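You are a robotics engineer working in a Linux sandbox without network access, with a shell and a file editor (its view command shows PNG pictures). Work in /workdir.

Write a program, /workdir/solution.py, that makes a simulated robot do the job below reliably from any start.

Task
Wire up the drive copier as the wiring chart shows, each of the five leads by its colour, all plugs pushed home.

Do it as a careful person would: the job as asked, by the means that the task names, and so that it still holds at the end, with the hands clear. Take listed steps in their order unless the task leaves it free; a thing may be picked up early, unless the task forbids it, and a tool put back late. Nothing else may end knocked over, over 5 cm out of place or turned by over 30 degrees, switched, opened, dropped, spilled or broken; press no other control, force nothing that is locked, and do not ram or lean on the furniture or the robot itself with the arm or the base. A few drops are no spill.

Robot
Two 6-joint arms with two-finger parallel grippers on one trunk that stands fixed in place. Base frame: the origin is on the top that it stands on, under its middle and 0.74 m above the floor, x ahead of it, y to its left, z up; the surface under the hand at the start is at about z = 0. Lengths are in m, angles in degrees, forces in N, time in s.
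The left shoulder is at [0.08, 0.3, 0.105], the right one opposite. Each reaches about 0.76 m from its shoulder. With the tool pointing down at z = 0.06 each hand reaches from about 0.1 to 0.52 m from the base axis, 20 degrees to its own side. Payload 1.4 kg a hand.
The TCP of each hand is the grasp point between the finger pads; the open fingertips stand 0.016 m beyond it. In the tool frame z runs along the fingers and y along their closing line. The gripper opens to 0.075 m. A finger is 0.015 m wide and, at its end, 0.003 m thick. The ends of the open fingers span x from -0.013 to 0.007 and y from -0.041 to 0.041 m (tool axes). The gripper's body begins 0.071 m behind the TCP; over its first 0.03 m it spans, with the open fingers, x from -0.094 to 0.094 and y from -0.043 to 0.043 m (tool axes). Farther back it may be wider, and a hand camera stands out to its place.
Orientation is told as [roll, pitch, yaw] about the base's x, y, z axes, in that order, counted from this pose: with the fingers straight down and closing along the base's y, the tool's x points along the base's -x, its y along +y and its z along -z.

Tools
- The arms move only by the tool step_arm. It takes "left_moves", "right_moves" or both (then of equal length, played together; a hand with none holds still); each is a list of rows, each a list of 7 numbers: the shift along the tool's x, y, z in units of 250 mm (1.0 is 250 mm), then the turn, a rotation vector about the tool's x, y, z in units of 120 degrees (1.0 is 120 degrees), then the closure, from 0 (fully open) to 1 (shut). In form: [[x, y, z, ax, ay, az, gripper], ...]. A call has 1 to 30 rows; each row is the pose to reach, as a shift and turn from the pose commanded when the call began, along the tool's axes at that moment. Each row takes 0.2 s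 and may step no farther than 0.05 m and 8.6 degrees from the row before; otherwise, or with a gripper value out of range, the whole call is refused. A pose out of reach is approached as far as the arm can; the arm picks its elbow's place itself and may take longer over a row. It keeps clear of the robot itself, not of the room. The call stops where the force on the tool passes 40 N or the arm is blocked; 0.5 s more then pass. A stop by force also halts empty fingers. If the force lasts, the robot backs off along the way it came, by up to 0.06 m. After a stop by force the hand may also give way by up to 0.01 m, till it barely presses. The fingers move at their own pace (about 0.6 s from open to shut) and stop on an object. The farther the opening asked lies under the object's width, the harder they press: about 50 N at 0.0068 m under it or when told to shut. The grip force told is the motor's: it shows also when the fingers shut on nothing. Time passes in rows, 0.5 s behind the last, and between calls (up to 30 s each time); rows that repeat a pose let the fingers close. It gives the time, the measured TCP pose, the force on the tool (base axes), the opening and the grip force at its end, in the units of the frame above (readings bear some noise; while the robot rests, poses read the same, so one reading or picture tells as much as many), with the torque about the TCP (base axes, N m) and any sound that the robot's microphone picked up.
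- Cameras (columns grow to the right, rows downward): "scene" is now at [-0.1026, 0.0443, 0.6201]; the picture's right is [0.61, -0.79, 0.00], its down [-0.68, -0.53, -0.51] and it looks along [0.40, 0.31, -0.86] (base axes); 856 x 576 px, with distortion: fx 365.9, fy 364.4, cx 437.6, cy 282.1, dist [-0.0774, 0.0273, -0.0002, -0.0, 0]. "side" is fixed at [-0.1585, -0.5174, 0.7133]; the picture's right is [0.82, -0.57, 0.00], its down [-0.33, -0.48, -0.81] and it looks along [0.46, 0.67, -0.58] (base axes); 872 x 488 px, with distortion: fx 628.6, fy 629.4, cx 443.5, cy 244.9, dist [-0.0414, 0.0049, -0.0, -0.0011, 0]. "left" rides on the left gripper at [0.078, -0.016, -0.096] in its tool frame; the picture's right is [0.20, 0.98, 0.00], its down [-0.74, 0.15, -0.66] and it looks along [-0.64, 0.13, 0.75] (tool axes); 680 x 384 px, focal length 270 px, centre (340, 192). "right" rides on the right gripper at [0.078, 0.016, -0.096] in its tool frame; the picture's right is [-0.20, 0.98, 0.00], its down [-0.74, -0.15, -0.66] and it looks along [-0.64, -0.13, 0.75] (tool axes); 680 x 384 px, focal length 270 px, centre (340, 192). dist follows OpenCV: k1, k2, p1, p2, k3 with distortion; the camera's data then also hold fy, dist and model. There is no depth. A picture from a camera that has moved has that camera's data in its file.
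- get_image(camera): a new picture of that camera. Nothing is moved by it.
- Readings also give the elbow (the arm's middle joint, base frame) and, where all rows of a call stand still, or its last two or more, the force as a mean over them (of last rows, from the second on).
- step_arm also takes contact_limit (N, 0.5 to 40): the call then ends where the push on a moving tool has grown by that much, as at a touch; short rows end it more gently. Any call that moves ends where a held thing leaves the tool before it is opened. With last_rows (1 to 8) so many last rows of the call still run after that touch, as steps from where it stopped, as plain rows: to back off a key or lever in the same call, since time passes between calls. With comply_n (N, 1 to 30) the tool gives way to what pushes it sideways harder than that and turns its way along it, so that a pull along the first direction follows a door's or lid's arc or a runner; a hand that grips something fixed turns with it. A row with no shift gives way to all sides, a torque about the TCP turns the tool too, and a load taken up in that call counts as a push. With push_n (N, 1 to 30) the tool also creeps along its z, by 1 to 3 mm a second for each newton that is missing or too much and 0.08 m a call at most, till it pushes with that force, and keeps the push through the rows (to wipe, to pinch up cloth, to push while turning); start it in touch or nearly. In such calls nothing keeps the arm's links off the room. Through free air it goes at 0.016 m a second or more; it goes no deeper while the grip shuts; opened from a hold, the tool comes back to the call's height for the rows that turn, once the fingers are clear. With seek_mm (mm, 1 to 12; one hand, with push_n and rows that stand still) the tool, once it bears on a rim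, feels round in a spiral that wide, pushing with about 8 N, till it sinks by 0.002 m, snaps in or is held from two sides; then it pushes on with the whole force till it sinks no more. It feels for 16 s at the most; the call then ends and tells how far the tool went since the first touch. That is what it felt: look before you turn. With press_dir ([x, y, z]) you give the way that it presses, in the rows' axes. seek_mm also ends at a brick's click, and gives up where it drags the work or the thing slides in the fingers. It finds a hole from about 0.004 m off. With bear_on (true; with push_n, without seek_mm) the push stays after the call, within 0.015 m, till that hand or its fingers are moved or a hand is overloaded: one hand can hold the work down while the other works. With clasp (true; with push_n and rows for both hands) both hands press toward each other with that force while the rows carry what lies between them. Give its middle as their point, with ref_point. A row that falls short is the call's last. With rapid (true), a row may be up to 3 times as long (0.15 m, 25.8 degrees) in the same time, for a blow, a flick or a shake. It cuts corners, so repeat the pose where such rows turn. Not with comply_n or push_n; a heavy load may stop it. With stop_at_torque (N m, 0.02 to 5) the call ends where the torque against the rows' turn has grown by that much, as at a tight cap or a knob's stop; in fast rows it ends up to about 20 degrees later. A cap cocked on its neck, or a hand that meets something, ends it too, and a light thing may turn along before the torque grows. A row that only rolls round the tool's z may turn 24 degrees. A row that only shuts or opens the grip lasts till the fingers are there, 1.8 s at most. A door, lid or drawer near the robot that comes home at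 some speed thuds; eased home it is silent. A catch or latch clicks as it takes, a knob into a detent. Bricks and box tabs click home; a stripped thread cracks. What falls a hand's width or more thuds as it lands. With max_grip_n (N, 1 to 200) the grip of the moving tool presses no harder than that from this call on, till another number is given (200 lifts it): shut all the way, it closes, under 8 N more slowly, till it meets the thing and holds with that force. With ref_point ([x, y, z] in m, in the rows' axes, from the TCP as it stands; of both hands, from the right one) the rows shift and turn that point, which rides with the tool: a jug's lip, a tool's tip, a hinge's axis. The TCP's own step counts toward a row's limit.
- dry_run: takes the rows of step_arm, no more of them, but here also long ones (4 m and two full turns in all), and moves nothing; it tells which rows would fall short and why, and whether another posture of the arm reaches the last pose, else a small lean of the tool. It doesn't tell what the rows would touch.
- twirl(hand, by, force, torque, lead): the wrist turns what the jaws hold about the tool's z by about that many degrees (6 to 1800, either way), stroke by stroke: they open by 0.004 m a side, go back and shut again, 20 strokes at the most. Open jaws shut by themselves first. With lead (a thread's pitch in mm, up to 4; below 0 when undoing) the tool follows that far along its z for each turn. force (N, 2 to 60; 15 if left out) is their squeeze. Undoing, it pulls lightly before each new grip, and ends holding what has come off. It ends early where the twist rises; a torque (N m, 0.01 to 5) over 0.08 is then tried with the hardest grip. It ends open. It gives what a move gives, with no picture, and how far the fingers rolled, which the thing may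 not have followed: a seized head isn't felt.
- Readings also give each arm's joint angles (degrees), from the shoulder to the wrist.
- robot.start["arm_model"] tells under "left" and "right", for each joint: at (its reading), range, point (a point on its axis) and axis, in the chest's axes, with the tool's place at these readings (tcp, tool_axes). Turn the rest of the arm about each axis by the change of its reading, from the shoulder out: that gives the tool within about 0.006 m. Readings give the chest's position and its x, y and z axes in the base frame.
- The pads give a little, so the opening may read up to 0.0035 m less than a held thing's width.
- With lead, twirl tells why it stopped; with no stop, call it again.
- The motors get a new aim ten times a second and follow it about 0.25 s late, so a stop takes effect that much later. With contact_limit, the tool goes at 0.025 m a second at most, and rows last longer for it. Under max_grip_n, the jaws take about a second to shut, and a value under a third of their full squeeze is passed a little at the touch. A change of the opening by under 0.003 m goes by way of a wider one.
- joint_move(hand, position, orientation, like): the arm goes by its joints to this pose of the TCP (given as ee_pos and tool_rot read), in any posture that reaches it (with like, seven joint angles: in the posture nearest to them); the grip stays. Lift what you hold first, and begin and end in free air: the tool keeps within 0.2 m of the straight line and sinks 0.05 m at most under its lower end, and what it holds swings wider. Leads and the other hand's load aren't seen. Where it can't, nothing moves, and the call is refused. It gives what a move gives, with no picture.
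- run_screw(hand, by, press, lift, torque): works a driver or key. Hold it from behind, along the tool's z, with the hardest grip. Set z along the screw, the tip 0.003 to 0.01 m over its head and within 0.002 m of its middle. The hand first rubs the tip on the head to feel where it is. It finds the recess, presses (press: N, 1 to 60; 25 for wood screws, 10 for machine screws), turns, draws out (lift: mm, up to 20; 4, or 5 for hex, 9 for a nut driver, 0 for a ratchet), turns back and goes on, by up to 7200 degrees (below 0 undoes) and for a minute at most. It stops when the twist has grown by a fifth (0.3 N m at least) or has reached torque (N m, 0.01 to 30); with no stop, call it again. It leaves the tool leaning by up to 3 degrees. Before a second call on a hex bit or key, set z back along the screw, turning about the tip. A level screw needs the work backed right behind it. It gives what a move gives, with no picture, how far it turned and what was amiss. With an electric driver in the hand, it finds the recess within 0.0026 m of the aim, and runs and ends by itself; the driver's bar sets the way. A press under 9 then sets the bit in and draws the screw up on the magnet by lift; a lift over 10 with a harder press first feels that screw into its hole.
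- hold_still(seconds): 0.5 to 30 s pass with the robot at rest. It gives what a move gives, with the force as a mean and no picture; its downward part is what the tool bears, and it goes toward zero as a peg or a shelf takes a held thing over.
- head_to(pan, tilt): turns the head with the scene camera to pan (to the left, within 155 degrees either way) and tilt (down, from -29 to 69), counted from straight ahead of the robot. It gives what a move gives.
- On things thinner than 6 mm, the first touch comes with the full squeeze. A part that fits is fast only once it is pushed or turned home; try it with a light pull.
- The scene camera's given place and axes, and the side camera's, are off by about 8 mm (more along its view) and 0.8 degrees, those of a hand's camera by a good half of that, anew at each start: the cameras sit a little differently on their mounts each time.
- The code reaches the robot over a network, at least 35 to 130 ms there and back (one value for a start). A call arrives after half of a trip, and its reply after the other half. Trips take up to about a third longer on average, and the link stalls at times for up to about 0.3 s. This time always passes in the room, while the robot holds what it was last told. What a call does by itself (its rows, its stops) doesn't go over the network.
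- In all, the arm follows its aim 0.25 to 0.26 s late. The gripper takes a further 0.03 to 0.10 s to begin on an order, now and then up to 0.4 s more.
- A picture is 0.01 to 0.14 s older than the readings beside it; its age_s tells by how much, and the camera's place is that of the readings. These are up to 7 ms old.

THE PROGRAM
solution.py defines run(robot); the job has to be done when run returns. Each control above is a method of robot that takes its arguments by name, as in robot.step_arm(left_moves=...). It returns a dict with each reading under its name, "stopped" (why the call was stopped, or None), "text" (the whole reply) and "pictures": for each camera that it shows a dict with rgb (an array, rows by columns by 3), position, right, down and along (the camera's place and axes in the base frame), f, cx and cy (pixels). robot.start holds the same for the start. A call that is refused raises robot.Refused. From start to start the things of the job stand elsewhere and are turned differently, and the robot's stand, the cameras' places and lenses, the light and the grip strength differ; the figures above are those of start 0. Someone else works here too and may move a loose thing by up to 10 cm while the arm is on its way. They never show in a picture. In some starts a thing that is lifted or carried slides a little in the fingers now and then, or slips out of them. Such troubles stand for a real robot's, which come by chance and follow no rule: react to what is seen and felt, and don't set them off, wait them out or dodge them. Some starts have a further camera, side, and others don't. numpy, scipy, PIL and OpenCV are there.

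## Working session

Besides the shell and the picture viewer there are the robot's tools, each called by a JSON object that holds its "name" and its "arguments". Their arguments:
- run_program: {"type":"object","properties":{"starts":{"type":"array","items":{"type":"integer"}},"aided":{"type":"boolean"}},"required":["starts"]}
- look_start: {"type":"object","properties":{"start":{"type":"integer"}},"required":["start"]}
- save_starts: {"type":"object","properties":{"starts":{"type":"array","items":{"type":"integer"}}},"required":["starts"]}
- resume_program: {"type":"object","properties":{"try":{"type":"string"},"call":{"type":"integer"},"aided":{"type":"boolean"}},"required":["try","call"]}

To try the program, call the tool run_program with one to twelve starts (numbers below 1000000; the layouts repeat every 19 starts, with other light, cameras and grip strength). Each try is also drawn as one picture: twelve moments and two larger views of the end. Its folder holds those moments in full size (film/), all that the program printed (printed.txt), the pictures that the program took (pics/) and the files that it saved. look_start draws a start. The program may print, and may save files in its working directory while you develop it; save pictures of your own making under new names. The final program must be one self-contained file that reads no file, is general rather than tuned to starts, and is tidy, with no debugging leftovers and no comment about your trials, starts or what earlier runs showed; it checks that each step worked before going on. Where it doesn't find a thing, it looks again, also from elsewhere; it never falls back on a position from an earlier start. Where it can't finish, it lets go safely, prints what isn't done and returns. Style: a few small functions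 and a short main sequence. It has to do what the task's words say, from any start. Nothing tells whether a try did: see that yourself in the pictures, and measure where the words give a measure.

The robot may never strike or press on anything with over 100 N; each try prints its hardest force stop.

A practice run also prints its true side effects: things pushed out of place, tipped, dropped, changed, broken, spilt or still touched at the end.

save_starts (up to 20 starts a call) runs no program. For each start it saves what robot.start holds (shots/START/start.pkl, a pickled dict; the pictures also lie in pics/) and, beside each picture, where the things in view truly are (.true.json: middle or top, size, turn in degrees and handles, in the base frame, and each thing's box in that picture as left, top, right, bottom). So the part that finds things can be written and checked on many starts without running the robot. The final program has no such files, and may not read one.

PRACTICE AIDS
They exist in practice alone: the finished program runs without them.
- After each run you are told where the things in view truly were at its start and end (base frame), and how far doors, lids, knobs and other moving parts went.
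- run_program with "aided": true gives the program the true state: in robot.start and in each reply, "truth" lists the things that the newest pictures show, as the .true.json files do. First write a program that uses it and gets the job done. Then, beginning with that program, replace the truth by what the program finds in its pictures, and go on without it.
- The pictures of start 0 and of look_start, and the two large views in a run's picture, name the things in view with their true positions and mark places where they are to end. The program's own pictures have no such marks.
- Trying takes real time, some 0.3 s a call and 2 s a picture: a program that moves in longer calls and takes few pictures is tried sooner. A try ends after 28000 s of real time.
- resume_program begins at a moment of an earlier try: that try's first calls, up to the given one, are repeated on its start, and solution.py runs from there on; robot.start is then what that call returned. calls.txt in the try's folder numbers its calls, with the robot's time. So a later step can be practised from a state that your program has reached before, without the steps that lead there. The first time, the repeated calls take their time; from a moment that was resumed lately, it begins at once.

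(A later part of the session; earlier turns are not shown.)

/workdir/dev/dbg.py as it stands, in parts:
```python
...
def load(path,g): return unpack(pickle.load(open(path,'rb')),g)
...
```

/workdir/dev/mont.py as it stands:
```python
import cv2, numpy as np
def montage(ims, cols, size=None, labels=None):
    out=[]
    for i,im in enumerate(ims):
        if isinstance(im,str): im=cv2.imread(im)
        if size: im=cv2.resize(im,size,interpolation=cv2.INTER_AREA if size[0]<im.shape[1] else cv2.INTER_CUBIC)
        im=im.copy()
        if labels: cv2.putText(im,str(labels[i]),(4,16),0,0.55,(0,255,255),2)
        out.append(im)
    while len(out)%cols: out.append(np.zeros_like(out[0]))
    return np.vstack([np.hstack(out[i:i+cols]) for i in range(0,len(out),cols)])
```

```bash
cd /workdir && cat src/c_calib.py
```

```text
# ---------------------------------------------------------------- calibration

def edge_points(view, edges, camera, count):
    """Pixels along 3D edges, and the edges' normals in the picture."""
    share = np.linspace(0.15, 0.85, count)[:, None]
    pixels = view.project(edges[:, :1] * (1 - share) + edges[:, 1:] * share, camera)
    along = pixels[:, -1] - pixels[:, 0]
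    normals = along[:, ::-1] * [1, -1] / np.maximum(norm(along, axis=1, keepdims=True), 1e-9)
    return pixels.reshape(-1, 2), normals.repeat(count, 0)


def values_at(image, pixels):
    return ndimage.map_coordinates(image, [pixels[..., 1], pixels[..., 0]], order=1, mode="nearest")


def steepest_rise(image, pixels, normals, reach):
    """Where the image rises most along each normal, and by how much."""
    steps = np.arange(-reach - 1, reach + 1.1, 0.25)
    profile = values_at(image, pixels[:, None] + normals[:, None] * steps[:, None])
    rise = ndimage.gaussian_filter1d(profile[:, 8:] - profile[:, :-8], 1.5, mode="nearest")
    return pixels + normals * steps[4 + rise.argmax(1), None], rise.max(1)


def fit_mount(views):
    """How the camera sits on the hand, from the outline of the dark fingers."""
    view = views[0]
    image = ndimage.gaussian_filter(np.mean([each.rgb.max(2) for each in views], 0), 0.6)
    finger = FINGER_EDGES + [0, view.opening / 2, 0]
    edges = apply(inv(TOOL_TO_HAND), np.r_[finger, finger[:, ::-1] * [1, -1, 1]])

    def outline(change):
        return edge_points(view, edges, view.mount @ motion(change), 10)

    def contrast(change):
        pixels, normals = outline(change)
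        return np.minimum(values_at(image, pixels + 3 * normals) - values_at(image, pixels - 3 * normals), 20).sum()

    shifts = product(np.arange(-13.5, 14, 1.5), range(-12, 13, 2), range(-21, 22, 3), [0], [0], [0])
    change = np.array(max(shifts, key=contrast), float)
    for reach in (4, 2, 1.5):
        pixels, normals = outline(change)
        found, _ = steepest_rise(image, pixels, normals, reach)
        change = least_squares(lambda x: np.r_[tame(((outline(x)[0] - found) * normals).sum(1) / 0.4),
                                               x[:3] / 5, x[3:] / 0.25], change).x
    D.log("mount", change)  #D
    return view.mount @ motion(change)


# ---------------------------------------------------------------- the sockets

# The row's frame lies on the table under the first socket, with x into the boxes.
HOLES = np.c_[0 * SOCKET_SPACING, -SOCKET_SPACING, 0 * SOCKET_SPACING + SOCKET_HEIGHT]
CELL = 0.5 * MM
FRONTS = np.dstack(np.broadcast_arrays(0, np.arange(0.05, -0.5, -CELL), np.arange(0.065, -0.01, -CELL)[:, None]))
HOLE_CELLS = np.int32(((FRONTS[0, 0] - HOLES)[:, :0:-1] / CELL).round())


def flatten(view, row):
    """The boxes' fronts as seen head-on, and where they are in sight."""
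    colours, seen = view.sample(apply(row, FRONTS))
    return np.float32(colours.mean(2) + colours.max(2)) / 2, seen


def summit(scores):
    """The row and column of the highest score, to a fraction of a cell."""
    row, column = np.unravel_index(scores[1:-1, 1:-1].argmax(), np.subtract(scores.shape, 2)) + np.ones(2, int)
    lines = scores[row - 1:row + 2, column], scores[row, column - 1:column + 2]
    return np.add([row, column], [np.clip((c - a) / max(4 * b - 2 * a - 2 * c, 1e-6), -1, 1) for a, b, c in lines])


def around(cell, rows, columns):
    return np.s_[cell[0] - rows:cell[0] + rows + 1, cell[1] - columns:cell[1] + columns + 1]


def front_points(cells):
    return FRONTS[0, 0] - np.c_[np.zeros(len(cells)), np.reshape(cells, (-1, 2))[:, ::-1]] * CELL


def hole_scores(image, seen, colour):
    """How much each place looks like the dark hole for this colour's plug."""
    z, y = np.mgrid[-14:15, -19:20] * CELL
    _, width, height = SHAPE[colour][1] + MM
    hole = np.hypot(y, z) <= width / 2 if SHAPE[colour] is POWER else (abs(y) <= width / 2) & (abs(z) <= height / 2)
    scores = cv2.matchTemplate(image, ndimage.gaussian_filter(1 - np.float32(hole), 1), cv2.TM_CCOEFF_NORMED)
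    return np.pad(scores, ((14, 14), (19, 19))).clip(0) * ndimage.minimum_filter(seen, hole.shape)


def sight_holes(view, row):
    """The holes' pixels near where the row is expected, and how well each one matches."""
    image, seen = flatten(view, row)
    scores = [hole_scores(image, seen, colour) for colour in CHART]
    pattern = sum(ndimage.maximum_filter(each[around(cell, 50, 50)], 9) ** 3 for each, cell in zip(scores, HOLE_CELLS))
    cells = HOLE_CELLS + np.int32(summit(ndimage.gaussian_filter(pattern, 2))) - 50
    windows = [each[around(cell, 10, 10)] for each, cell in zip(scores, cells)]
    cells = cells + np.array([summit(window) for window in windows]) - 10
    return view.project(apply(row, front_points(cells))), np.array([window.max() for window in windows])


def dark_spots(view):
    """How much each pixel looks like the middle of a small dark spot."""
    shade = np.log(view.rgb.max(2) + 10.0)
    yy, xy, xx = (ndimage.gaussian_filter(shade, 2, order) for order in ((2, 0), (1, 1), (0, 2)))
    return np.sqrt((xx * yy - xy ** 2).clip(0)) * (xx > 0) * view.unhidden()


def find_row(view):
    """Look for dark spots that are spaced like the sockets. Gives the row's frame as this view has it, or None."""
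    spots = dark_spots(view)
    nearby = ndimage.gaussian_filter(np.sqrt(ndimage.maximum_filter(spots, 5)), 1)
    peaks = np.argwhere(spots == ndimage.maximum_filter(spots, 7))
    eye = view.camera[:3, 3]
    places = view.on_level(peaks[np.argsort(-spots[tuple(peaks.T)])[:120], ::-1], SOCKET_HEIGHT) - eye
    places = places[norm(places, axis=1) < 0.7]
    guesses = []
    for (left, right), slant in product(((1, 8), (2, 7), (3, 9), (0, 5), (2, 8)), np.arange(0.85, 1.16, 0.03)):
        span = (places[None] * slant - places[:, None]) / (SOCKET_SPACING[right] - SOCKET_SPACING[left])
        scale = norm(span, axis=2)
        pairs = np.nonzero((abs(scale - 1.05) < 0.3) & (span[..., 1] < -0.5))
        holes = places[pairs[0], None] + span[pairs][:, None] * (SOCKET_SPACING - SOCKET_SPACING[left])[:, None]
        guesses.append(eye + holes / scale[pairs][:, None, None])
    guesses = np.vstack(guesses)
    for holes in guesses[np.argsort(-values_at(nearby, view.project(guesses)).sum(1))[:20]]:
        x, y, z = (holes[0] - holes[-1]) / SOCKET_SPACING[-1]
        row = pose(holes[0], np.degrees(np.arctan2(-x, y)), roll=np.degrees(np.arcsin(z))) @ pose(-HOLES[0])
        if np.sum(sight_holes(view, row)[1] > 0.7) >= 8:
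            return row
    return None


JOINT_DOUBT = np.array([0.01, 0.7, 0.7, 3, 1.5, 2])  # how far off the joints may read, in degrees
JOINT_SLACK = np.array([0.07, 0.07, 0.07, 0.15, 0.15, 0.15])  # and how much that changes between poses
HAND_DOUBT = np.array([0.8, 0.6, 0.8, 0.25, 0.25, 0.25])


def calibrate(arm, row, sightings):
    """Fit the arm's corrections to the holes as seen in several views. Gives the row's frame."""
    def correct(x):
        arm.offsets, arm.to_hand = x[:6] * JOINT_DOUBT, TOOL_TO_HAND @ motion(x[6:12] * HAND_DOUBT)
        arm.base = pose([0, 0, x[12] * 5 * MM])
        for (view, _, _), slack in zip(sightings, x[16:].reshape(-1, 6)):
            view.hand = arm.hand_at(view.joints + slack * JOINT_SLACK)
        return pose([*row[:2, 3] + x[13:15] / 10, 0], heading(row) + x[15] * 20)

    def residuals(x):
        holes = apply(correct(x), HOLES)
        misses = np.vstack([(view.project(holes) - pixels)[scores > 0.75] for view, pixels, scores in sightings])
        return np.r_[x, 4 * misses.ravel() / (1 + 4 * misses.ravel() ** 2) ** 0.25]

    fit = least_squares(residuals, np.zeros(16 + 6 * len(sightings)), ftol=1e-4)
    D.log("calib", len(sightings), arm.offsets, fit.x[6:12] * HAND_DOUBT, arm.base[2, 3] * 1e3, row[:2, 3] * 1e3, heading(row), "slack", fit.x[16:].std(), "px", fit.fun[len(fit.x):].std() / 4)  #D
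    return correct(fit.x)


class Sockets:
    """The row of sockets: where it is, and what the boxes' fronts look like."""

    def __init__(self, arm):
        self.row, sightings = self.search(arm), []
        stations = [(-0.1, -0.27, 0.13, 10, 0), (-0.04, -0.44, 0.09, 20, 0), (-0.04, -0.36, 0.08, -10, 0),
                    (-0.07, -0.33, 0.05, 0, 30), (-0.04, -0.2, 0.08, 10, 0), (-0.04, -0.04, 0.08, -15, 0),
                    (-0.07, -0.08, 0.05, 0, 30), (-0.09, -0.14, 0.05, 45, 0), (-0.09, -0.3, 0.05, -40, 0)]
        for station in [None] + stations:
            if station:
                arm.move(self.row @ pose(station[:3], *station[3:]))
            view = arm.look()
            sightings.append((view, *sight_holes(view, self.row)))
            if len(sightings) in (1, 2, 3, 5, len(stations) + 1):
                self.row = calibrate(arm, self.row, sightings)
        images, weights = np.swapaxes([flatten(view, self.row) for view, _, _ in sightings], 0, 1)
        weights = ndimage.gaussian_filter(ndimage.minimum_filter(weights, (1, 13, 13)), (0, 2, 2))
        weights /= [norm(apply(self.row, FRONTS) - view.camera[:3, 3], axis=2) ** 4 for view, _, _ in sightings]
        self.fronts = np.float32(np.average(images, 0, weights + 1e-9))
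        colours, seen = sightings[0][0].sample(apply(self.row, TABLE))
        self.mat = np.median(tints(colours[seen]), 0)

    @staticmethod
    def search(arm):
        for position, yaw in product([(0.28, 0.4, 0.12), (0.24, 0.34, 0.13), (0.24, 0.46, 0.13)], (0, -20, 20)):
            arm.move(pose(position, yaw))
            row = find_row(arm.look())
            if row is not None:
                return row
        raise Trouble("the sockets are not in sight")

    def mouth(self, index):
        return self.row @ pose(HOLES[index])

    def locate(self, view):
        """Correct a view's pose by the holes and labels that it shows. Gives the view."""
        image, seen = flatten(view, self.row)
        cells, shifts = [], []
        for cell in np.vstack([HOLE_CELLS, HOLE_CELLS - [27, 0]]):
            if seen[around(cell, 11, 20)].all():
                scores = cv2.matchTemplate(image[around(cell, 23, 32)], self.fronts[around(cell, 11, 20)], cv2.TM_CCOEFF_NORMED)
                if scores.max() > 0.8:
                    cells.append(cell)
                    shifts.append(summit(scores) - 12)
        if len(cells) >= 3:
            points = apply(self.row, front_points(cells))
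            pixels = view.project(apply(self.row, front_points(np.add(cells, shifts))))
            fit = least_squares(lambda x: np.r_[x[:3] / 0.8, x[3:] / 0.25, 2 * tame(
                (view.project(points, view.hand @ motion(x) @ view.mount) - pixels).ravel() / 0.5)], np.zeros(6))
            view.hand = view.hand @ motion(fit.x)
            D.log("locate", len(cells), fit.x, np.median(abs(fit.fun[6:])) / 4)  #D
        return view


def prepare(arm):
    """Find how the camera sits on the hand, then close the fingers for a freer view."""
    arm.move(pose([0.24, 0.43, 0.12], 30, 30))
    arm.restart(pose([0.22, 0.45, 0.12], 40, 30))
    views = [arm.look()]
    for position, yaw in (((0.22, 0.4, 0.1), 10), ((0.22, 0.33, 0.1), -20)):
        arm.move(pose(position, yaw, 30))
        views.append(arm.look())
    arm.mount, arm.opening = fit_mount(views), 2 * MM
```

```bash
cd /workdir && cat src/d_plugs.py src/z_main.py dev/build.py dev/dbg.py
```

```text
# ---------------------------------------------------------------- seeing the plugs

# Each colour's palest and deepest tint: log red/green and log blue/green, less the mat's.
TINTS = {"red": ((0.75, -0.03), (1.6, -0.15)), "yellow": ((0.38, -0.55), (0.5, -1.9)),
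         "green": ((0.02, -0.15), (-0.75, -0.55)), "blue": ((0.1, 0.28), (-0.45, 0.68)),
         "black": ((0.22, 0), (0.3, 0)), "mat": ((-0.06, 0), (0.05, 0))}
TABLE = np.dstack(np.broadcast_arrays(np.arange(-0.38, -0.012, 0.002), np.arange(-0.66, 0.07, 0.002)[:, None], 0))
# The edges of a cube: the two faces that meet in each, and points along it.
EDGE_FACES = np.array([np.insert(signs, axis, 0) for axis in range(3) for signs in product((-1, 1), repeat=2)])
EDGE_POINTS = (EDGE_FACES[:, None] + (EDGE_FACES == 0)[:, None] * np.linspace(-0.72, 0.72, 7)[:, None]) / 2
CORE_POINTS = np.array(list(product((-0.35, 0, 0.35), (-0.3, 0.3), (-0.3, 0.3))))
RING = np.array([[np.cos(angle), np.sin(angle), 0] for angle in np.radians(range(0, 360, 10))])
TAIL_POINTS = np.outer(np.arange(-20, -36, -3), [MM, 0, 0])


def tints(rgb):
    shade = np.log(rgb + np.float32(8))
    return shade[..., ::2] - shade[..., 1:2]


def colour_map(view, colour, mat):
    """How much each pixel looks like a lead of this colour, from 0 to 1."""
    rgb = cv2.GaussianBlur(np.float32(view.rgb), (0, 0), 0.7)
    tint, (pale, deep) = tints(rgb) - mat, np.float32(TINTS[colour])
    nearest = pale + ((tint - pale) @ (deep - pale) / norm(deep - pale) ** 2).clip(0, 1)[..., None] * (deep - pale)
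    likeness = 1.5 - norm(tint - nearest, axis=2) / (0.05 + 0.25 * norm(nearest, axis=2))
    if colour == "black":
        shade = np.log(rgb.max(2) + 8)
        likeness = np.minimum(likeness, cv2.morphologyEx(shade, cv2.MORPH_BLACKHAT, np.ones((61, 61))) / 0.35)
    return np.float32(likeness.clip(0, 1))


def motions(vectors):
    frames = np.tile(np.eye(4), (len(vectors), 1, 1))
    frames[:, :3, :3], frames[:, :3, 3] = Rotation.from_rotvec(vectors[:, 3:], degrees=True).as_matrix(), vectors[:, :3] * MM
    return frames


def best_pose(rate, start, spread, pull=0.0, rounds=14):
    """The pose that is rated best, searched within about spread (mm, degrees) of start and pulled toward it."""
    chance = np.random.default_rng(0)
    free = np.flatnonzero(spread)
    axes = np.diag(spread)[free]
    mean, covariance = np.zeros(len(free)), np.eye(len(free))
    for count in [900] + [250] * rounds:
        trials = chance.multivariate_normal(mean, covariance, count)
        best = trials[np.argsort(pull * (trials ** 2).sum(1) - rate(start @ motions(trials @ axes)))[:25]]
        mean, covariance = best.mean(0), 0.25 * covariance + 0.85 * np.cov(best.T)
    return start @ motion(best[:5].mean(0) @ axes)


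class Match:
    """Rates poses of a plug by how well its body fits a view. A held plug's poses are in the hand's frame."""

    def __init__(self, view, colour, mat, held=False):
        self.view, self.size = view, SHAPE[colour][0] - 0.6 * MM
        self.camera = view.mount if held else view.camera
        self.rgb = cv2.GaussianBlur(np.float32(view.rgb), (0, 0), 0.6)
        self.likeness = colour_map(view, colour, mat) * (1 if held else view.unhidden())
        self.in_sight = ~(held & (EDGE_FACES[:, 1] < 0) & (EDGE_FACES[:, 0] >= 0))

    def pixels(self, poses, points):
        placed = points.reshape(-1, 3) @ poses[:, :3, :3].swapaxes(1, 2) + poses[:, None, :3, 3]
        return np.float32(self.view.project(placed, self.camera)).reshape(-1, *points.shape[:-1], 2)

    @staticmethod
    def read(image, pixels):
        values = cv2.remap(image, pixels.reshape(len(pixels), -1, 2), None, cv2.INTER_LINEAR)
        return values.reshape(pixels.shape[:-1] + image.shape[2:])

    def terms(self, poses):
        """From 0 to 1: how sharp the edges are, and the lead's colour inside the body, around it and behind it."""
        edges, core = self.pixels(poses, EDGE_POINTS * self.size), self.pixels(poses, CORE_POINTS * self.size)
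        normals = (edges[:, :, -1] - edges[:, :, 0])[..., ::-1] * np.float32([1, -1])
        lengths = norm(normals, axis=2) + 1e-6
        outward = np.sign((normals * (edges[:, :, 3] - core.mean(1, keepdims=True))).sum(2))
        normals = (normals * (outward / lengths)[..., None])[:, :, None]
        eye = np.einsum("nij,ni->nj", poses[:, :3, :3], self.camera[:3, 3] - poses[:, :3, 3])
        faces_seen = (EDGE_FACES * eye[:, None] > self.size / 2).sum(2) * self.in_sight
        step = norm(self.read(self.rgb, edges + 0.8 * normals) - self.read(self.rgb, edges - 0.8 * normals), axis=3)
        return (np.average((step / (step + 15)).mean(2), 1, lengths * np.choose(faces_seen, [1e-6, 1, 0.5])),
                self.read(self.likeness, core).mean(1),
                np.average(self.read(self.likeness, edges + 2.5 * normals).mean(2), 1, lengths * (faces_seen == 1) + 1e-6),
                self.read(self.likeness, self.pixels(poses, TAIL_POINTS)).mean(1))

    def rough(self, poses):
        return np.dot([1, 1, -1, 0.5], self.terms(poses))

    def fine(self, poses):
        return np.dot([1, 0.3, -0.3, 0], self.terms(poses))


def spot_plugs(view, colour, sockets):
    """The plugs of this colour that a view shows lying on the table, as (score, pose)."""
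    match = Match(view, colour, sockets.mat)
    places = apply(sockets.row, TABLE + [0, 0, SHAPE[colour][0, 2] / 2])
    bulk = ndimage.gaussian_filter(match.read(match.likeness, np.float32(view.project(places))), 2.5)
    bulk *= norm(places - view.camera[:3, 3], axis=2) < 2.3 * view.camera[2, 3]
    peaks = np.nonzero((bulk == ndimage.maximum_filter(bulk, 15)) & (bulk > 0.45))
    ground = colour_map(view, "mat", sockets.mat) - match.likeness
    found = []
    for place in places[peaks][np.argsort(-bulk[peaks])[:12]]:
        if match.read(ground, match.pixels(pose(place)[None], RING * 28 * MM)).mean() < 0.15:
            continue
        plugs = np.array([best_pose(match.rough, pose(place, yaw), [4, 4, 0, 0, 0, 30], rounds=4) for yaw in (0, 90, 180, 270)])
        plug = best_pose(match.fine, plugs[match.rough(plugs).argmax()], [1.5, 1, 0, 0, 0, 4], rounds=5)[None]
        if match.read(view.unhidden(1), match.pixels(plug, EDGE_POINTS * match.size * 1.2)).mean() > 0.97:
            found.append((match.rough(plug)[0] + match.read(ground, match.pixels(plug, RING * 24 * MM)).mean() / 2, plug[0]))
            D.terms.append(np.ravel(match.terms(plug)))  #D
    return found


def run(robot):
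    arm = Arm(robot)
    prepare(arm)
    sockets = Sockets(arm)
    arm.move(pose([.25,.4,.1],0,20))
    D.state(arm=arm, sockets=sockets)
    for p,yaw,pitch in (((.24,.52,.12),70,25),((.3,.5,.12),40,25),((.17,.53,.12),90,25),((.3,.38,.12),0,25),((.2,.38,.12),0,30),((.3,.22,.12),-50,25),((.2,.18,.12),-80,25)):
        try: arm.move(pose(p,yaw,pitch)); sockets.locate(arm.look())
        except Trouble as e: D.log(e,p)
    D.shot('scene')
    for c in SHAPE: D.log(c,D.tr(c))
import glob,sys,re
src=''.join(open(f).read() for f in sorted(glob.glob('/workdir/src/[a-z]_*.py')))
head="import sys; sys.path.insert(0,'/workdir/dev'); import dbg as D\n"
open('/workdir/dev/sol.py','w').write(head+src)
mode=sys.argv[1] if len(sys.argv)>1 else 'dev'
if mode=='release':
    out=''.join(l for l in src.splitlines(True) if not l.rstrip().endswith('#D'))
else:
    out=head+src+(open(mode).read() if mode!='dev' else '')+"\n_run=run\ndef run(robot):\n    _run(D.Proxy(robot))\n"
open('/workdir/solution.py','w').write(out)
"""development-only logging"""
import pickle, numpy as np, os, time, sys
np.set_printoptions(precision=2,suppress=True,linewidth=220)
terms=[]; robot=None; nview=0; calls=0; now=0; out=None; truth=None
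def log(*a):
    a=[round(float(x),4) if isinstance(x,(float,np.floating)) else x for x in a]
    if out: print(f'[{now:.0f}s c{calls} v{nview-1}]',*a,file=out,flush=True)
    elif not os.environ.get('QUIET'): print(*a)
def view(v):
    global nview
    v.n=nview
    if out: os.makedirs('v',exist_ok=True); pickle.dump(dict(v.__dict__,truth=truth),open(f'v/{nview}.pkl','wb'))
    nview+=1
def sent(a):
    c=a.invert(a.command,a.joints)
    pickle.dump(dict(call=calls,cmd=c,q=a.joints,F=a.reply['left_contact_force'],M=a.reply['left_moment'],command=a.command,tool=a.tool,opening=a.reply['left_opening']),open('sent.pkl','ab'))
def sents(run):
    f=open(run+'/sent.pkl','rb'); o=[]
    while True:
        try: o.append(pickle.load(f))
        except EOFError: return o
def pack(o):
    if isinstance(o,list): return [pack(x) for x in o]
    if isinstance(o,dict): return {k:pack(x) for k,x in o.items()}
    if hasattr(o,'__dict__'): return ('OBJ',type(o).__name__,pack({k:v for k,v in o.__dict__.items() if k!='robot'}))
    return o
def unpack(o,g):
    if isinstance(o,list): return [unpack(x,g) for x in o]
    if isinstance(o,dict): return {k:unpack(x,g) for k,x in o.items()}
    if isinstance(o,tuple) and len(o)==3 and isinstance(o[0],str) and o[0]=='OBJ':
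        x=object.__new__(g[o[1]]); x.__dict__.update(unpack(o[2],g)); return x
    return o
def state(**k):
    if out: pickle.dump(pack(k),open(f'state{calls}.pkl','wb')); log('STATE',calls)
def load(path,g): return unpack(pickle.load(open(path,'rb')),g)
def shot(name,cam='scene'):
    import cv2
    cv2.imwrite(f'{name}.png',robot.get_image(camera=cam)['pictures'][cam]['rgb'][...,::-1])
def true(colour):
    return [t for t in truth or [] if t['name'].startswith(colour) and 'plug' in t['name']]
def tr(colour): return ' '.join('(%.0f,%.0f,%.0f|%d,%d,h%.0f)'%(*(np.array(t['centre'])*1e3),t['yaw'],t['tilt'],np.diff(t['foot_top_z'])[0]*1e3) for t in true(colour))
class Proxy:
    def __init__(s,r):
        global robot,out,truth
        s.r=r; s.start=r.start; s.Refused=r.Refused; robot=s; out=open('log.txt','w'); s.f=open('replies.txt','w'); truth=r.start.get('truth')
    def __getattr__(s,n):
        def call(**k):
            global calls,now,truth
            try: r=getattr(s.r,n)(**k)
            except s.Refused as e: log('REFUSED',n,e); raise
            calls+=1; now=r.get('time',now); truth=r.get('truth',truth)
            if n!='get_image':
                extra=[l for l in r['text'].split('\n') if not l.startswith(('time','left_','right_','chest','head pan','left joints allow','right joints allow'))]
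                print(calls,now,n,{a:(b if 'moves' not in a else len(b)) for a,b in k.items()},*[r.get('left_'+x) for x in ('ee_pos','tool_rot','contact_force','opening','grip_force','joint angles')],extra,file=s.f,flush=True)
                if extra and n!='dry_run': log('!!',extra)
            return r
        return call
```

```bash
cd /workdir && cat dev/x_common.py dev/x.py dev/t.py dev/sv.py
```

```text
def restore(robot,path):
    s=D.load(path,globals()); arm=s['arm']; arm.robot=robot; return arm,s['sockets']
def tplug(sockets,colour,pick):
    ts=D.true(colour); t=pick(ts,key=lambda t:t['centre'][1])
    W=sockets.row@inv(pose([.400,.620,0]))
    return W@pose(t['centre'],t['yaw']+90)@pose([-(SHAPE[colour][1,0]-.009)*.6,0,0])
def take(arm,sockets,colour,pick):
    P=tplug(sockets,colour,pick); L,w,h=SHAPE[colour][0]
    G=P@pose([-.006,0,-h/2+.0035])
    arm.opening=w+.008
    arm.move(pose([0,0,.06])@G); arm.look()
    arm.move(pose([0,0,.02])@G); arm.look()
    arm.settle(G,.7); arm.look(); D.log('at',difference(G,arm.hand))
    D.log('grip',arm.grip(0),arm.grip(0),difference(G,arm.hand)); arm.look(); D.log(D.tr(colour))
    held=inv(arm.hand)@P; held=pose(held[:3,3]*[1,0,1])
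    arm.move(pose([0,0,.05])@G); arm.look(); D.log(D.tr(colour))
    return held
def report(arm,sockets,goal,colour,tag):
    v=sockets.locate(arm.look())
    D.log(tag,'read',difference(goal,arm.hand),'seen',difference(goal,v.hand),'F',arm.reply['left_contact_force'],D.tr(colour))
    return v
def resync(arm,tool):
    r=Rotation.from_matrix((tool@inv(TOOL_DOWN))[:3,:3]).as_euler('xyz',degrees=True)
    arm.read(arm.robot.joint_move(hand='left',position=tool[:3,3].tolist(),orientation=r.tolist(),like=np.insert(arm.joints,2,0).tolist())); arm.command=tool
def fk(arm,q): return arm.links(q)[-1]@arm.rest_tool
K=np.array([80,80,80,10,10,10.])
def jac(arm,q,p):
    L=arm.base@arm.links(q+arm.offsets)
    ax=np.einsum('nij,nj->ni',L[:,:3,:3],arm.axes); pt=np.einsum('nij,nj->ni',L[:,:3,:3],arm.points)+L[:,:3,3]
    return np.cross(ax,p-pt)
def aim(arm,sockets,colour,H0):
    v=sockets.locate(arm.look()); M=Match(v,colour,sockets.mat,True)
    H=best_pose(M.fine,H0,[2,.3,1.5,3,1.5,.5],pull=.004); D.log('held',difference(H0,H),M.fine(H[None])[0],D.tr(colour))
    return inv(arm.hand)@v.hand@H@pose([SHAPE[colour][0,0]/2+SHAPE[colour][1,0],0,0])
def setmat(arm,sockets):
    c,seen=arm.look().sample(apply(sockets.row,TABLE)); sockets.mat=np.median(tints(c[seen]),0)
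def restore(robot,path):
    s=D.load(path,globals()); arm=s['arm']; arm.robot=robot; return arm,s['sockets']
def tplug(sockets,colour,pick):
    ts=D.true(colour); t=pick(ts,key=lambda t:t['centre'][1])
    W=sockets.row@inv(pose([.400,.620,0]))
    return W@pose(t['centre'],t['yaw']+90)@pose([-(SHAPE[colour][1,0]-.009)*.6,0,0])
def take(arm,sockets,colour,pick):
    P=tplug(sockets,colour,pick); L,w,h=SHAPE[colour][0]
    G=P@pose([-.006,0,-h/2+.0035])
    arm.opening=w+.008
    arm.move(pose([0,0,.06])@G); arm.look()
    arm.move(pose([0,0,.02])@G); arm.look()
    arm.settle(G,.7); arm.look(); D.log('at',difference(G,arm.hand))
    D.log('grip',arm.grip(0),arm.grip(0),difference(G,arm.hand)); arm.look(); D.log(D.tr(colour))
    held=inv(arm.hand)@P; held=pose(held[:3,3]*[1,0,1])
    arm.move(pose([0,0,.05])@G); arm.look(); D.log(D.tr(colour))
    return held
def report(arm,sockets,goal,colour,tag):
    v=sockets.locate(arm.look())
    D.log(tag,'read',difference(goal,arm.hand),'seen',difference(goal,v.hand),'F',arm.reply['left_contact_force'],D.tr(colour))
    return v
def resync(arm,tool):
    r=Rotation.from_matrix((tool@inv(TOOL_DOWN))[:3,:3]).as_euler('xyz',degrees=True)
    arm.read(arm.robot.joint_move(hand='left',position=tool[:3,3].tolist(),orientation=r.tolist(),like=np.insert(arm.joints,2,0).tolist())); arm.command=tool
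def fk(arm,q): return arm.links(q)[-1]@arm.rest_tool
K=np.array([80,80,80,10,10,10.])
def jac(arm,q,p):
    L=arm.base@arm.links(q+arm.offsets)
    ax=np.einsum('nij,nj->ni',L[:,:3,:3],arm.axes); pt=np.einsum('nij,nj->ni',L[:,:3,:3],arm.points)+L[:,:3,3]
    return np.cross(ax,p-pt)
def aim(arm,sockets,colour,H0):
    v=sockets.locate(arm.look()); M=Match(v,colour,sockets.mat,True)
    H=best_pose(M.fine,H0,[2,.3,1.5,3,1.5,.5],pull=.004); D.log('held',difference(H0,H),M.fine(H[None])[0],D.tr(colour))
    return inv(arm.hand)@v.hand@H@pose([SHAPE[colour][0,0]/2+SHAPE[colour][1,0],0,0])
def setmat(arm,sockets):
    c,seen=arm.look().sample(apply(sockets.row,TABLE)); sockets.mat=np.median(tints(c[seen]),0)
def wrist(arm,q):
    L=arm.base@arm.links(q+arm.offsets)
    c=arm.points[4]+arm.axes[4]*((arm.points[5]-arm.points[4])@arm.axes[4])
    return apply(L[3],c),L[3][:3,:3]@arm.axes[4]
def run(robot):
    arm,sockets=restore(robot,'/workdir/runs/012_start2/state29.pkl')
    for x,z,yaw,pitch,y0 in ((-.025,.022,0,0,-.02),(-.05,.04,0,0,-.02),(-.06,.09,0,35,-.025),(-.25,.06,90,15,-.01)):
        arm.move(sockets.row@pose([x,-.06,.1],yaw,pitch),sockets.row@pose([x,y0-.01,z],yaw,pitch))
        for y in np.arange(y0,.04,.003):
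            arm.move(sockets.row@pose([x,y,z],yaw,pitch)); c,d=wrist(arm,arm.joints+arm.play)
            if 'leant' in arm.reply['text']: break
        v=sockets.locate(arm.look())
        D.log(x,y,apply(inv(sockets.row),c)*1e3,d,arm.reply['left_contact_force'],difference(sockets.row,v.hand)); D.shot(f's{x}')
        arm.move(sockets.row@pose([x,-.05,z],yaw,pitch),sockets.row@pose([x,-.06,.1],yaw,pitch))
import sys,pickle,glob,os,time; sys.path.insert(0,'/workdir/dev')
from sol import *
import sol
from mont import montage
def rd(run):
    return run if os.path.isdir(run) else sorted(glob.glob(f'/workdir/runs/{run}'))[-1]
def V(run,n):
    v=object.__new__(View); v.__dict__.update(pickle.load(open(f'{rd(run)}/v/{n}.pkl','rb'))); return v
def VS(run): return [V(run,n) for n in range(len(glob.glob(f'{rd(run)}/v/*.pkl')))]
def ST(run,k=0): return D.load(sorted(glob.glob(f'{rd(run)}/state*.pkl'),key=lambda s:int(s.split('state')[-1][:-4]))[k],vars(sol))
def up(rgb): return np.ascontiguousarray(rgb[::-1,::-1,::-1])
def show(ims,cols=3,size=None,labels=None,name='a'): cv2.imwrite(f'/workdir/view/{name}.png',montage(ims,cols,size,labels))
class FakeRobot:
    def __init__(s,n): s.start=pickle.load(open(f'/workdir/shots/{n}/start.pkl','rb'))
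def TP(v,row):
    W=row@inv(pose([.400,.620,0])); out=[]
    for t in v.truth or []:
        if 'plug' in t['name']:
            c=t['name'].split()[0]; out.append((c,W@pose(t['centre'],t['yaw']+90,90-t['tilt'])@pose([-(SHAPE[c][1,0]-.009)*.6,0,0])))
    return out
BGR=dict(blue=(255,0,0),green=(0,160,0),red=(0,0,255),yellow=(0,200,220),black=(0,0,0),mat=(220,220,0),nose=(200,0,200))
def SK(run):
    s=ST(run)['sockets']
    if not hasattr(s,'mat'):
        c,seen=V(run,4).sample(apply(s.row,TABLE)); s.mat=np.median(tints(c[seen]),0)
    return s
def draw(v,P,colour,cam=None,h=45,size=(300,225),others=()):
    c=np.int32(v.project(P[None,:3,3],cam)[0].round()); k=size[0]/(2*h)
    M=np.array([[-k,0,size[0]/2+k*c[0]],[0,-k,size[1]/2+k*c[1]]])
    im=cv2.warpAffine(v.rgb[...,::-1].copy(),M,size,flags=cv2.INTER_CUBIC); im=np.uint8((im/255.)**.7*255)
    for Q,col in [(P,(255,0,255))]+[(o,(0,255,255)) for o in others]:
        eye=apply(inv(Q),(v.camera if cam is None else cam)[:3,3]); sz=SHAPE[colour][0]-.0004
        for f,pts in zip(EDGE_FACES,EDGE_POINTS):
            if (f*eye>sz/2).any():
                for p in v.project(apply(Q,pts*sz),cam)@M[:,:2].T+M[:,2]: cv2.circle(im,tuple(np.int32((p*8).round())),6,col,-1,cv2.LINE_AA,3)
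        p=v.project(apply(Q,[[sz[0]/2+SHAPE[colour][1,0],0,0]]),cam)@M[:,:2].T+M[:,2]; cv2.circle(im,tuple(np.int32(p[0].round())),3,col,1)
    return im
from t import *
# sv.py run cols crop views...
run=sys.argv[1]; cols=int(sys.argv[2]); crop=int(sys.argv[3]); ns=[int(a) for a in sys.argv[4:]]
ims=[]
for n in ns:
    v=V(run,n); im=up(v.rgb)
    if crop:
        c=np.int32([679,383]-v.project([[0,0,0]],v.mount)[0]); h=[0,150,100,60][crop]
        im=cv2.resize(im[max(c[1]-h*3//4,0):c[1]+h*3//4,c[0]-h:c[0]+h],(400,300),interpolation=cv2.INTER_CUBIC)
    ims.append(im)
show(ims,cols,None,[str(n) for n in ns])
```

View /workdir/start0/pics/000_scene.png

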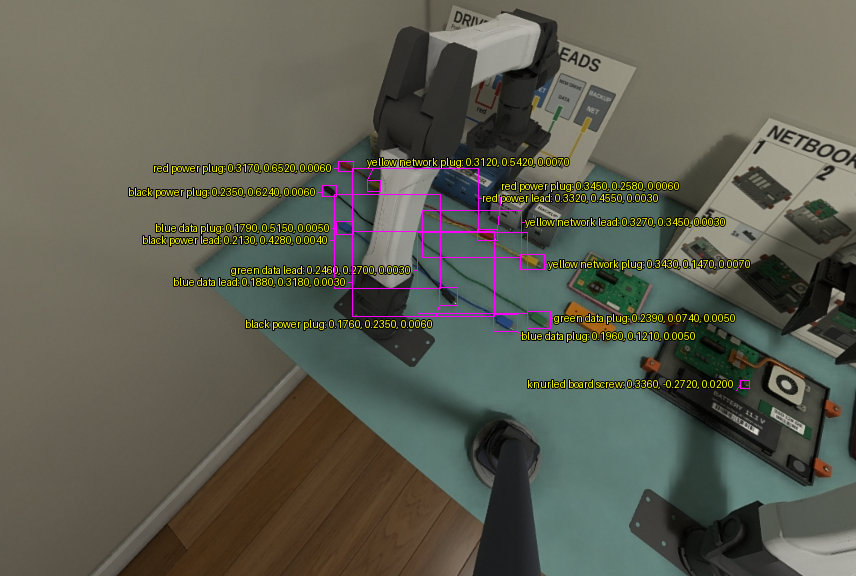

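```bash
cd /workdir && python3 -c "
import pickle,numpy as np
L=pickle.load(open('dev/layouts.pkl','rb'))
print(type(L), list(L)[:3] if isinstance(L,dict) else len(L))
k=list(L)[0] if isinstance(L,dict) else 0
print(L[k])
"; ls runs; ls runs/015_start2 runs/012_start2; cat shots/0/pics/*scene*.true.json | head -60
```

```text
<class 'list'> 19
{('yellow', True): {'name': 'yellow network plug', 'centre': [0.312, 0.542, 0.007], 'size': [0.015, 0.013, 0.048], 'yaw': 5.0, 'tilt': 90, 'foot_top_z': [0.0, 0.013], 'box': [656, 36, 680, 63]}, ('yellow', False): {'name': 'yellow network plug', 'centre': [0.343, 0.147, 0.007], 'size': [0.015, 0.013, 0.048], 'yaw': -175.0, 'tilt': 90, 'foot_top_z': [0.0, 0.013]}, ('red', True): {'name': 'red power plug', 'centre': [0.317, 0.652, 0.006], 'size': [0.012, 0.012, 0.046], 'yaw': 4.0, 'tilt': 90, 'foot_top_z': [0.0, 0.012]}, ('red', False): {'name': 'red power plug', 'centre': [0.345, 0.258, 0.006], 'size': [0.012, 0.012, 0.046], 'yaw': -176.0, 'tilt': 90, 'foot_top_z': [0.0, 0.012], 'box': [253, 0, 324, 27]}, ('green', True): {'name': 'green data plug', 'centre': [0.282, 0.463, 0.005], 'size': [0.017, 0.01, 0.046], 'yaw': -18.0, 'tilt': 90, 'foot_top_z': [0.0, 0.01]}, ('green', False): {'name': 'green data plug', 'centre': [0.239, 0.074, 0.005], 'size': [0.017, 0.01, 0.046], 'yaw': 180.0, 'tilt': 90, 'foot_top_z': [0.0, 0.01]}, ('black', True): {'name': 'black power plug', 'centre': [0.235, 0.624, 0.006], 'size': [0.012, 0.012, 0.046], 'yaw': -3.0, 'tilt': 90, 'foot_top_z': [0.0, 0.012]}, ('black', False): {'name': 'black power plug', 'centre': [0.176, 0.235, 0.006], 'size': [0.012, 0.012, 0.046], 'yaw': 168.0, 'tilt': 89, 'foot_top_z': [0.0, 0.013]}, ('blue', True): {'name': 'blue data plug', 'centre': [0.179, 0.515, 0.005], 'size': [0.017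, 0.01, 0.046], 'yaw': 2.0, 'tilt': 90, 'foot_top_z': [0.0, 0.01]}, ('blue', False): {'name': 'blue data plug', 'centre': [0.196, 0.121, 0.005], 'size': [0.017, 0.01, 0.046], 'yaw': -178.0, 'tilt': 90, 'foot_top_z': [0.0, 0.01]}}
002_start0
003_start0
003_start5
003_start8
004_start0
004_start5
005_start6
006_start10
006_start5
006_start6
007_start6
008_start6
009_start6
010_start6
011_start6
012_start1
012_start12
012_start18
012_start2
012_start3
012_start7
013_start2
014_start2
015_start2
runs/012_start2:
calls.txt
film
film.png
log.txt
pics
printed.txt
replies.txt
sent.pkl
solution.py
state29.pkl
v

runs/015_start2:
calls.txt
film
film.png
log.txt
pics
printed.txt
replies.txt
s-0.025.png
s-0.05.png
s-0.06.png
s-0.25.png
sent.pkl
solution.py
v
{"time_s": 0.0, "things": [{"name": "yellow network lead", "centre": [0.327, 0.345, 0.003], "corners": [[0.341, 0.17, 0.007], [0.341, 0.17, 0.007], [0.313, 0.519, 0.007], [0.313, 0.519, 0.007]], "top_z": 0.007, "box": [422, 210, 521, 257]}, {"name": "yellow network plug", "centre": [0.312, 0.542, 0.007], "size": [0.015, 0.013, 0.048], "yaw": 5.0, "tilt": 90, "foot_top_z": [0.0, 0.013], "box": [367, 180, 380, 191]}, {"name": "yellow network plug", "centre": [0.343, 0.147, 0.007], "size": [0.015, 0.013, 0.048], "yaw": -175.0, "tilt": 90, "foot_top_z": [0.0, 0.013], "box": [520, 254, 544, 269]}, {"name": "red power lead", "centre": [0.332, 0.455, 0.003], "corners": [[0.344, 0.281, 0.006], [0.344, 0.281, 0.006], [0.319, 0.63, 0.006], [0.319, 0.63, 0.006]], "top_z": 0.006, "box": [352, 168, 478, 231]}, {"name": "red power plug", "centre": [0.317, 0.652, 0.006], "size": [0.012, 0.012, 0.046], "yaw": 4.0, "tilt": 90, "foot_top_z": [0.0, 0.012], "box": [338, 161, 353, 171]}, {"name": "red power plug", "centre": [0.345, 0.258, 0.006], "size":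 [0.012, 0.012, 0.046], "yaw": -176.0, "tilt": 90, "foot_top_z": [0.0, 0.012], "box": [477, 229, 497, 240]}, {"name": "green data lead", "centre": [0.246, 0.27, 0.003], "corners": [[0.239, 0.096, 0.005], [0.275, 0.442, 0.005], [0.275, 0.442, 0.005], [0.239, 0.096, 0.005]], "top_z": 0.005, "box": [417, 232, 527, 313]}, {"name": "green data plug", "centre": [0.282, 0.463, 0.005], "size": [0.017, 0.01, 0.046], "yaw": -18.0, "tilt": 90, "foot_top_z": [0.0, 0.01]}, {"name": "green data plug", "centre": [0.239, 0.074, 0.005], "size": [0.017, 0.01, 0.046], "yaw": 180.0, "tilt": 90, "foot_top_z": [0.0, 0.01], "box": [527, 311, 550, 328]}, {"name": "black power lead", "centre": [0.213, 0.428, 0.004], "corners": [[0.181, 0.257, 0.007], [0.234, 0.602, 0.006], [0.234, 0.602, 0.006], [0.181, 0.257, 0.007]], "top_z": 0.007, "box": [334, 194, 440, 288]}, {"name": "black power plug", "centre": [0.235, 0.624, 0.006], "size": [0.012, 0.012, 0.046], "yaw": -3.0, "tilt": 90, "foot_top_z": [0.0, 0.012], "box": [322, 185, 336, 196]}, {"name": "black power plug", "centre": [0.176, 0.235, 0.006], "size": [0.012, 0.012, 0.046], "yaw": 168.0, "tilt": 89, "foot_top_z": [0.0, 0.013], "box": [439, 287, 457, 305]}, {"name": "blue data lead", "centre": [0.188, 0.318, 0.003], "corners": [[0.195, 0.143, 0.005], [0.195, 0.143, 0.005], [0.18, 0.493, 0.005], [0.18, 0.493, 0.005]], "top_z": 0.005, "box": [352, 231, 494, 316]}, {"name": "blue data plug", "centre": [0.179, 0.515, 0.005], "size": [0.017, 0.01, 0.046], "yaw": 2.0, "tilt": 90, "foot_top_z": [0.0, 0.01], "box": [336, 221, 353, 234]}, {"name": "blue data plug", "centre": [0.196, 0.121, 0.005], "size": [0.017, 0.01, 0.046], "yaw": -178.0, "tilt": 90, "foot_top_z": [0.0, 0.01], "box": [493, 314, 517, 331]}, {"name": "knurled board screw", "centre":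 [0.336, -0.272, 0.02], "size": [0.01, 0.01, 0.018], "yaw": -90.0, "tilt": 0, "foot_top_z": [0.011, 0.028], "box": [740, 380, 749, 388]}]}
```

```bash
cd /workdir && python3 -c "
import pickle,numpy as np
L=pickle.load(open('dev/layouts.pkl','rb'))
for i,l in enumerate(L):
    print('%2d'%i,' | '.join('%s L(%3.0f,%3.0f,%4.0f) R(%3.0f,%3.0f,%4.0f)'%(c[:3],*[x for s in (True,False) for x in (l[c,s]['centre'][0]*1e3,l[c,s]['centre'][1]*1e3,(l[c,s]['yaw']+90+180)%360-180)]) for c in ('blue','black','green','red','yellow')))
"; cat runs/012_start2/log.txt | cut -c1-220 | head -30; python3 -c "
import pickle,numpy as np
s=pickle.load(open('/workdir/shots/0/start.pkl','rb'))
for k,v in s['arm_model']['left'].items(): print(k,np.array(v).tolist())
print(s['text'])
"
```

```text
 0 blu L(179,515,  92) R(196,121, -88) | bla L(235,624,  87) R(176,235,-102) | gre L(282,463,  72) R(239, 74, -90) | red L(317,652,  94) R(345,258, -86) | yel L(312,542,  95) R(343,147, -85)
 1 blu L(161,469,  82) R(211, 82, -85) | bla L(237,632,  78) R(148,248, -99) | gre L(253,523,  93) R(270,129, -87) | red L(294,646,  89) R(290,251, -91) | yel L(333,592,  90) R(336,196, -89)
 2 blu L(170,540,  92) R(182,146, -88) | bla L(172,630,  98) R(228,239, -82) | gre L(246,533,  92) R(258,140, -88) | red L(306,623,  95) R(346,232, -90) | yel L(359,546,  94) R(313,155, -93)
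 3 blu L(121,640,  98) R(172,250, -82) | bla L(185,649,  94) R(210,255, -86) | gre L(256,584,  86) R(232,190, -94) | red L(317,622,  86) R(286,229, -94) | yel L(339,520,  82) R(317,125, -89)
 4 blu L(164,522,  91) R(144,129, -95) | bla L(193,636,  85) R(160,243, -95) | gre L(245,561,  93) R(266,167, -87) | red L(360,638,  92) R(301,260, -82) | yel L(316,559,  90) R(353,168, -88)
 5 blu L(100,550, 102) R(184,165, -78) | bla L(203,642,  92) R(219,248, -88) | gre L(253,521,  88) R(240,127, -92) | red L(363,613, 105) R(301,247, -82) | yel L(327,551,  84) R(362,159, -87)
 6 blu L(132,525,  99) R(191,135, -81) | bla L(233,626,  88) R(222,232, -92) | gre L(258,554,  89) R(250,160, -91) | red L(329,651,  83) R(279,260, -97) | yel L(349,529,  87) R(329,134, -93)
 7 blu L(115,518, 105) R(218,138, -75) | bla L(249,651,  86) R(218,257, -94) | gre L(262,467,  69) R(293, 81, -86) | red L(291,631,  86) R(317,238, -84) | yel L(322,633,  92) R(339,237, -88)
 8 blu L(271,638,  72) R(158,261,-106) | bla L(169,646,  95) R(204,254, -89) | gre L(240,465,  89) R(243, 71, -89) | red L(333,627,  93) R(357,233, -87) | yel L(313,498,  94) R(343,103, -86)
 9 blu L(187,539,  85) R(156,146, -95) | bla L(144,635, 103) R(232,250, -77) | gre L(335,482,  87) R(251,100, -99) | red L(315,579,  89) R(305,185, -91) | yel L(350,654,  91) R(358,258, -89)
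10 blu L(185,531,  88) R(171,137, -92) | bla L(246,627,  87) R(227,233, -93) | gre L(250,494,  94) R(279,101, -86) | red L(307,568,  89) R(300,174, -91) | yel L(362,512,  86) R(336,116, -94)
11 blu L(177,523,  82) R(121,133, -98) | bla L(226,612,  89) R(226,217, -85) | gre L(270,467,  79) R(195, 82, -95) | red L(302,627,  87) R(282,233, -93) | yel L(364,540,  89) R(358,144, -91)
12 blu L(178,608,  89) R(170,214, -91) | bla L(218,604,  90) R(220,210, -90) | gre L(250,518,  87) R(227,125, -93) | red L(261,623,  94) R(289,229, -86) | yel L(360,548,  90) R(360,152, -90)
13 blu L(204,637,  85) R(168,245, -95) | bla L(338,620,  86) R(311,227, -91) | gre L(250,522,  92) R(267,129, -88) | red L(289,553,  92) R(305,160, -83) | yel L(341,498,  87) R(344,102, -88)
14 blu L(180,540,  81) R(116,152, -99) | bla L(271,635,  86) R(212,247,-108) | gre L(240,512,  91) R(246,118, -92) | red L(325,617,  96) R(362,229, -70) | yel L(363,541,  92) R(332,147, -88)
15 blu L(131,490,  98) R(183,100, -82) | bla L(220,595,  90) R(217,201, -90) | gre L(255,474,  88) R(239, 81, -92) | red L(290,640,  91) R(295,245, -89) | yel L(342,554,  86) R(315,159, -94)
16 blu L(192,511,  89) R(182,117, -91) | bla L(254,634,  84) R(231,240, -93) | gre L(256,556,  95) R(287,164, -84) | red L(365,510,  86) R(339,116, -94) | yel L(349,628,  89) R(303,238,-108)
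17 blu L(211,462,  75) R(134, 76,-100) | bla L(170,631,  97) R(217,240, -83) | gre L(243,562,  87) R(224,169, -94) | red L(315,519,  99) R(333,126, -91) | yel L(345,614,  91) R(350,218, -89)
18 blu L(187,568,  87) R(167,175, -93) | bla L(200,630,  93) R(223,237, -87) | gre L(270,551,  91) R(277,157, -88) | red L(300,647,  87) R(282,253, -92) | yel L(337,586,  88) R(323,191, -92)
[6s c7 v2] mount [-0.42 -3.8  -0.41 -0.14  0.14  0.16]
[8s c10 v4] calib 1 [-0.    0.09 -0.    3.38 -2.3   2.57] [-0.   -0.    0.06 -0.07 -0.01 -0.  ] 2.1822 [394.32 630.09] -0.6652 slack 0.0776 px 0.0992
[10s c12 v5] calib 2 [ 0.    0.11  0.08  2.17 -2.31  3.72] [ 0.01  0.04  0.   -0.07  0.02  0.03] -0.5646 [385.65 609.72] -0.3718 slack 0.1496 px 0.0754
[12s c14 v6] calib 3 [-0.    0.02 -0.05  2.38 -2.96  2.69] [ 0.08  0.1   0.   -0.14  0.04 -0.03] -1.9768 [387.26 613.48] 0.6421 slack 0.3663 px 0.0792
[16s c18 v8] calib 5 [-0.    0.07 -0.08  2.45 -3.    2.66] [-0.08  0.    0.43 -0.08  0.23 -0.  ] -1.7798 [393.06 610.04] -0.5682 slack 0.4869 px 0.0752
[27s c28 v13] calib 10 [-0.    0.22  0.11  2.25 -3.15  2.62] [-0.33 -0.19  0.87  0.03  0.41  0.03] -0.3176 [392.74 609.65] -0.6494 slack 0.4682 px 0.0707
[30s c29 v13] STATE 29
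[31s c31 v14] locate 8 [ 0.62  0.35  1.07  0.06 -0.34 -0.01] 0.0559
[34s c33 v15] locate 12 [ 1.17  0.38  1.02 -0.15 -0.42 -0.16] 0.1064
[36s c35 v16] locate 5 [ 0.4   0.4   0.38 -0.09 -0.23  0.09] 0.0684
[38s c37 v17] locate 7 [ 0.72 -0.09  0.64 -0.15 -0.23 -0.06] 0.0805
[40s c39 v18] locate 10 [ 0.17  0.24  0.27 -0.04 -0.16  0.14] 0.0756
[43s c41 v19] locate 14 [ 0.39 -0.17  0.49  0.   -0.31 -0.1 ] 0.0866
[45s c43 v20] locate 4 [ 0.79  0.17  0.6   0.11 -0.17  0.01] 0.0876
[46s c45 v21] locate 4 [ 0.5   0.02  0.27  0.05 -0.14 -0.05] 0.0466
[53s c56 v26] GRIP blue 5.0 [ 0.15  0.02  0.07 -0.2   0.21  0.09] 0.0156 (170,540,5|2,90,h10) (181,146,5|-178,90,h10)
[54s c58 v27] (170,540,5|2,90,h10) (179,147,23|-178,90,h10)
[67s c76 v33] GRIP black 3.5 [-0.4  -0.49 -0.75 -0.14  0.02 -0.02] 0.011 (172,630,6|8,90,h12) (228,239,6|-172,90,h13)
[68s c78 v34] (172,629,6|8,90,h12) (226,239,24|-172,90,h12)
[81s c95 v40] GRIP green 2.0 [ 0.13  0.24 -0.23 -0.05  0.05  0.1 ] 0.0159 (246,533,5|2,90,h10) (257,139,5|-178,90,h10)
[82s c97 v41] (246,534,5|2,90,h10) (255,140,23|-178,90,h11)
[95s c115 v47] GRIP yellow 3.5 [-0.38 -0.84 -0.67 -0.18  0.14  0.02] 0.0137 (359,546,7|4,90,h13) (311,155,7|176,90,h14)
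[96s c117 v48] (359,545,7|3,90,h13) (310,155,24|176,90,h13)
at [0.5, 25.33, 0.0, 75.35, 80.43, 89.6, 0.74]
range [[-148.0, 173.0], [-88.0, 118.0], [0.0, 0.0], [2.0, 175.0], [-88.0, 88.0], [2.0, 178.0], [-118.0, 118.0]]
point [[0.06, 0.3, -0.0409], [0.08, 0.2998, 0.0], [0.08, 0.2998, 0.0], [0.1929, 0.2988, 0.2387], [0.4448, 0.2966, 0.2522], [0.4829, 0.2963, 0.1774], [0.4427, 0.2964, 0.1429]]
axis [[0.0, 0.0, -1.0], [0.0087, 1.0, 0.0], [0.0, 0.0, 0.0], [0.0087, 1.0, 0.0], [0.0087, 1.0, 0.0], [0.9998, -0.0087, -0.0194], [0.0195, 0.0069, 0.9998]]
slides [False, False, False, False, False, False, False]
tcp [0.3961, 0.2953, 0.0128]
tool_axes [[-0.9998, -0.0042, 0.0195], [-0.0043, 1.0, -0.0068], [-0.0195, -0.0069, -0.9998]]
time: 0.0
left_ee_pos: [0.3962, 0.2953, 0.1178]
left_tool_rot: [-0.4, 1.1, 0.2]
left_contact_force: [1.1, -0.7, -0.4]
left_moment: [0.01, -0.03, 0.0]
left_opening: 0.0752
left_grip_force: 0.1
left_joint angles: [0.5, 25.3, 0.0, 75.4, 80.4, 89.6, 0.7]
left_elbow: [0.1924, 0.297, 0.3439]
right_ee_pos: [0.3944, -0.295, 0.1244]
right_tool_rot: [0.4, 2.1, -0.1]
right_contact_force: [0.0, -0.5, 0.1]
right_moment: [0.01, -0.02, 0.0]
right_opening: 0.0751
right_grip_force: 0.1
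right_joint angles: [0.5, 26.1, 0.0, 73.0, 83.1, 89.5, 0.7]
right_elbow: [0.195, -0.3009, 0.3415]
chest position: [-0.0001, -0.0001, 0.1049]
chest axes: [[1.0, 0.0, 0.0], [0.0, 1.0, 0.0], [0.0, 0.0, 1.0]]
head pan, tilt: [37.7, 59.5]
```

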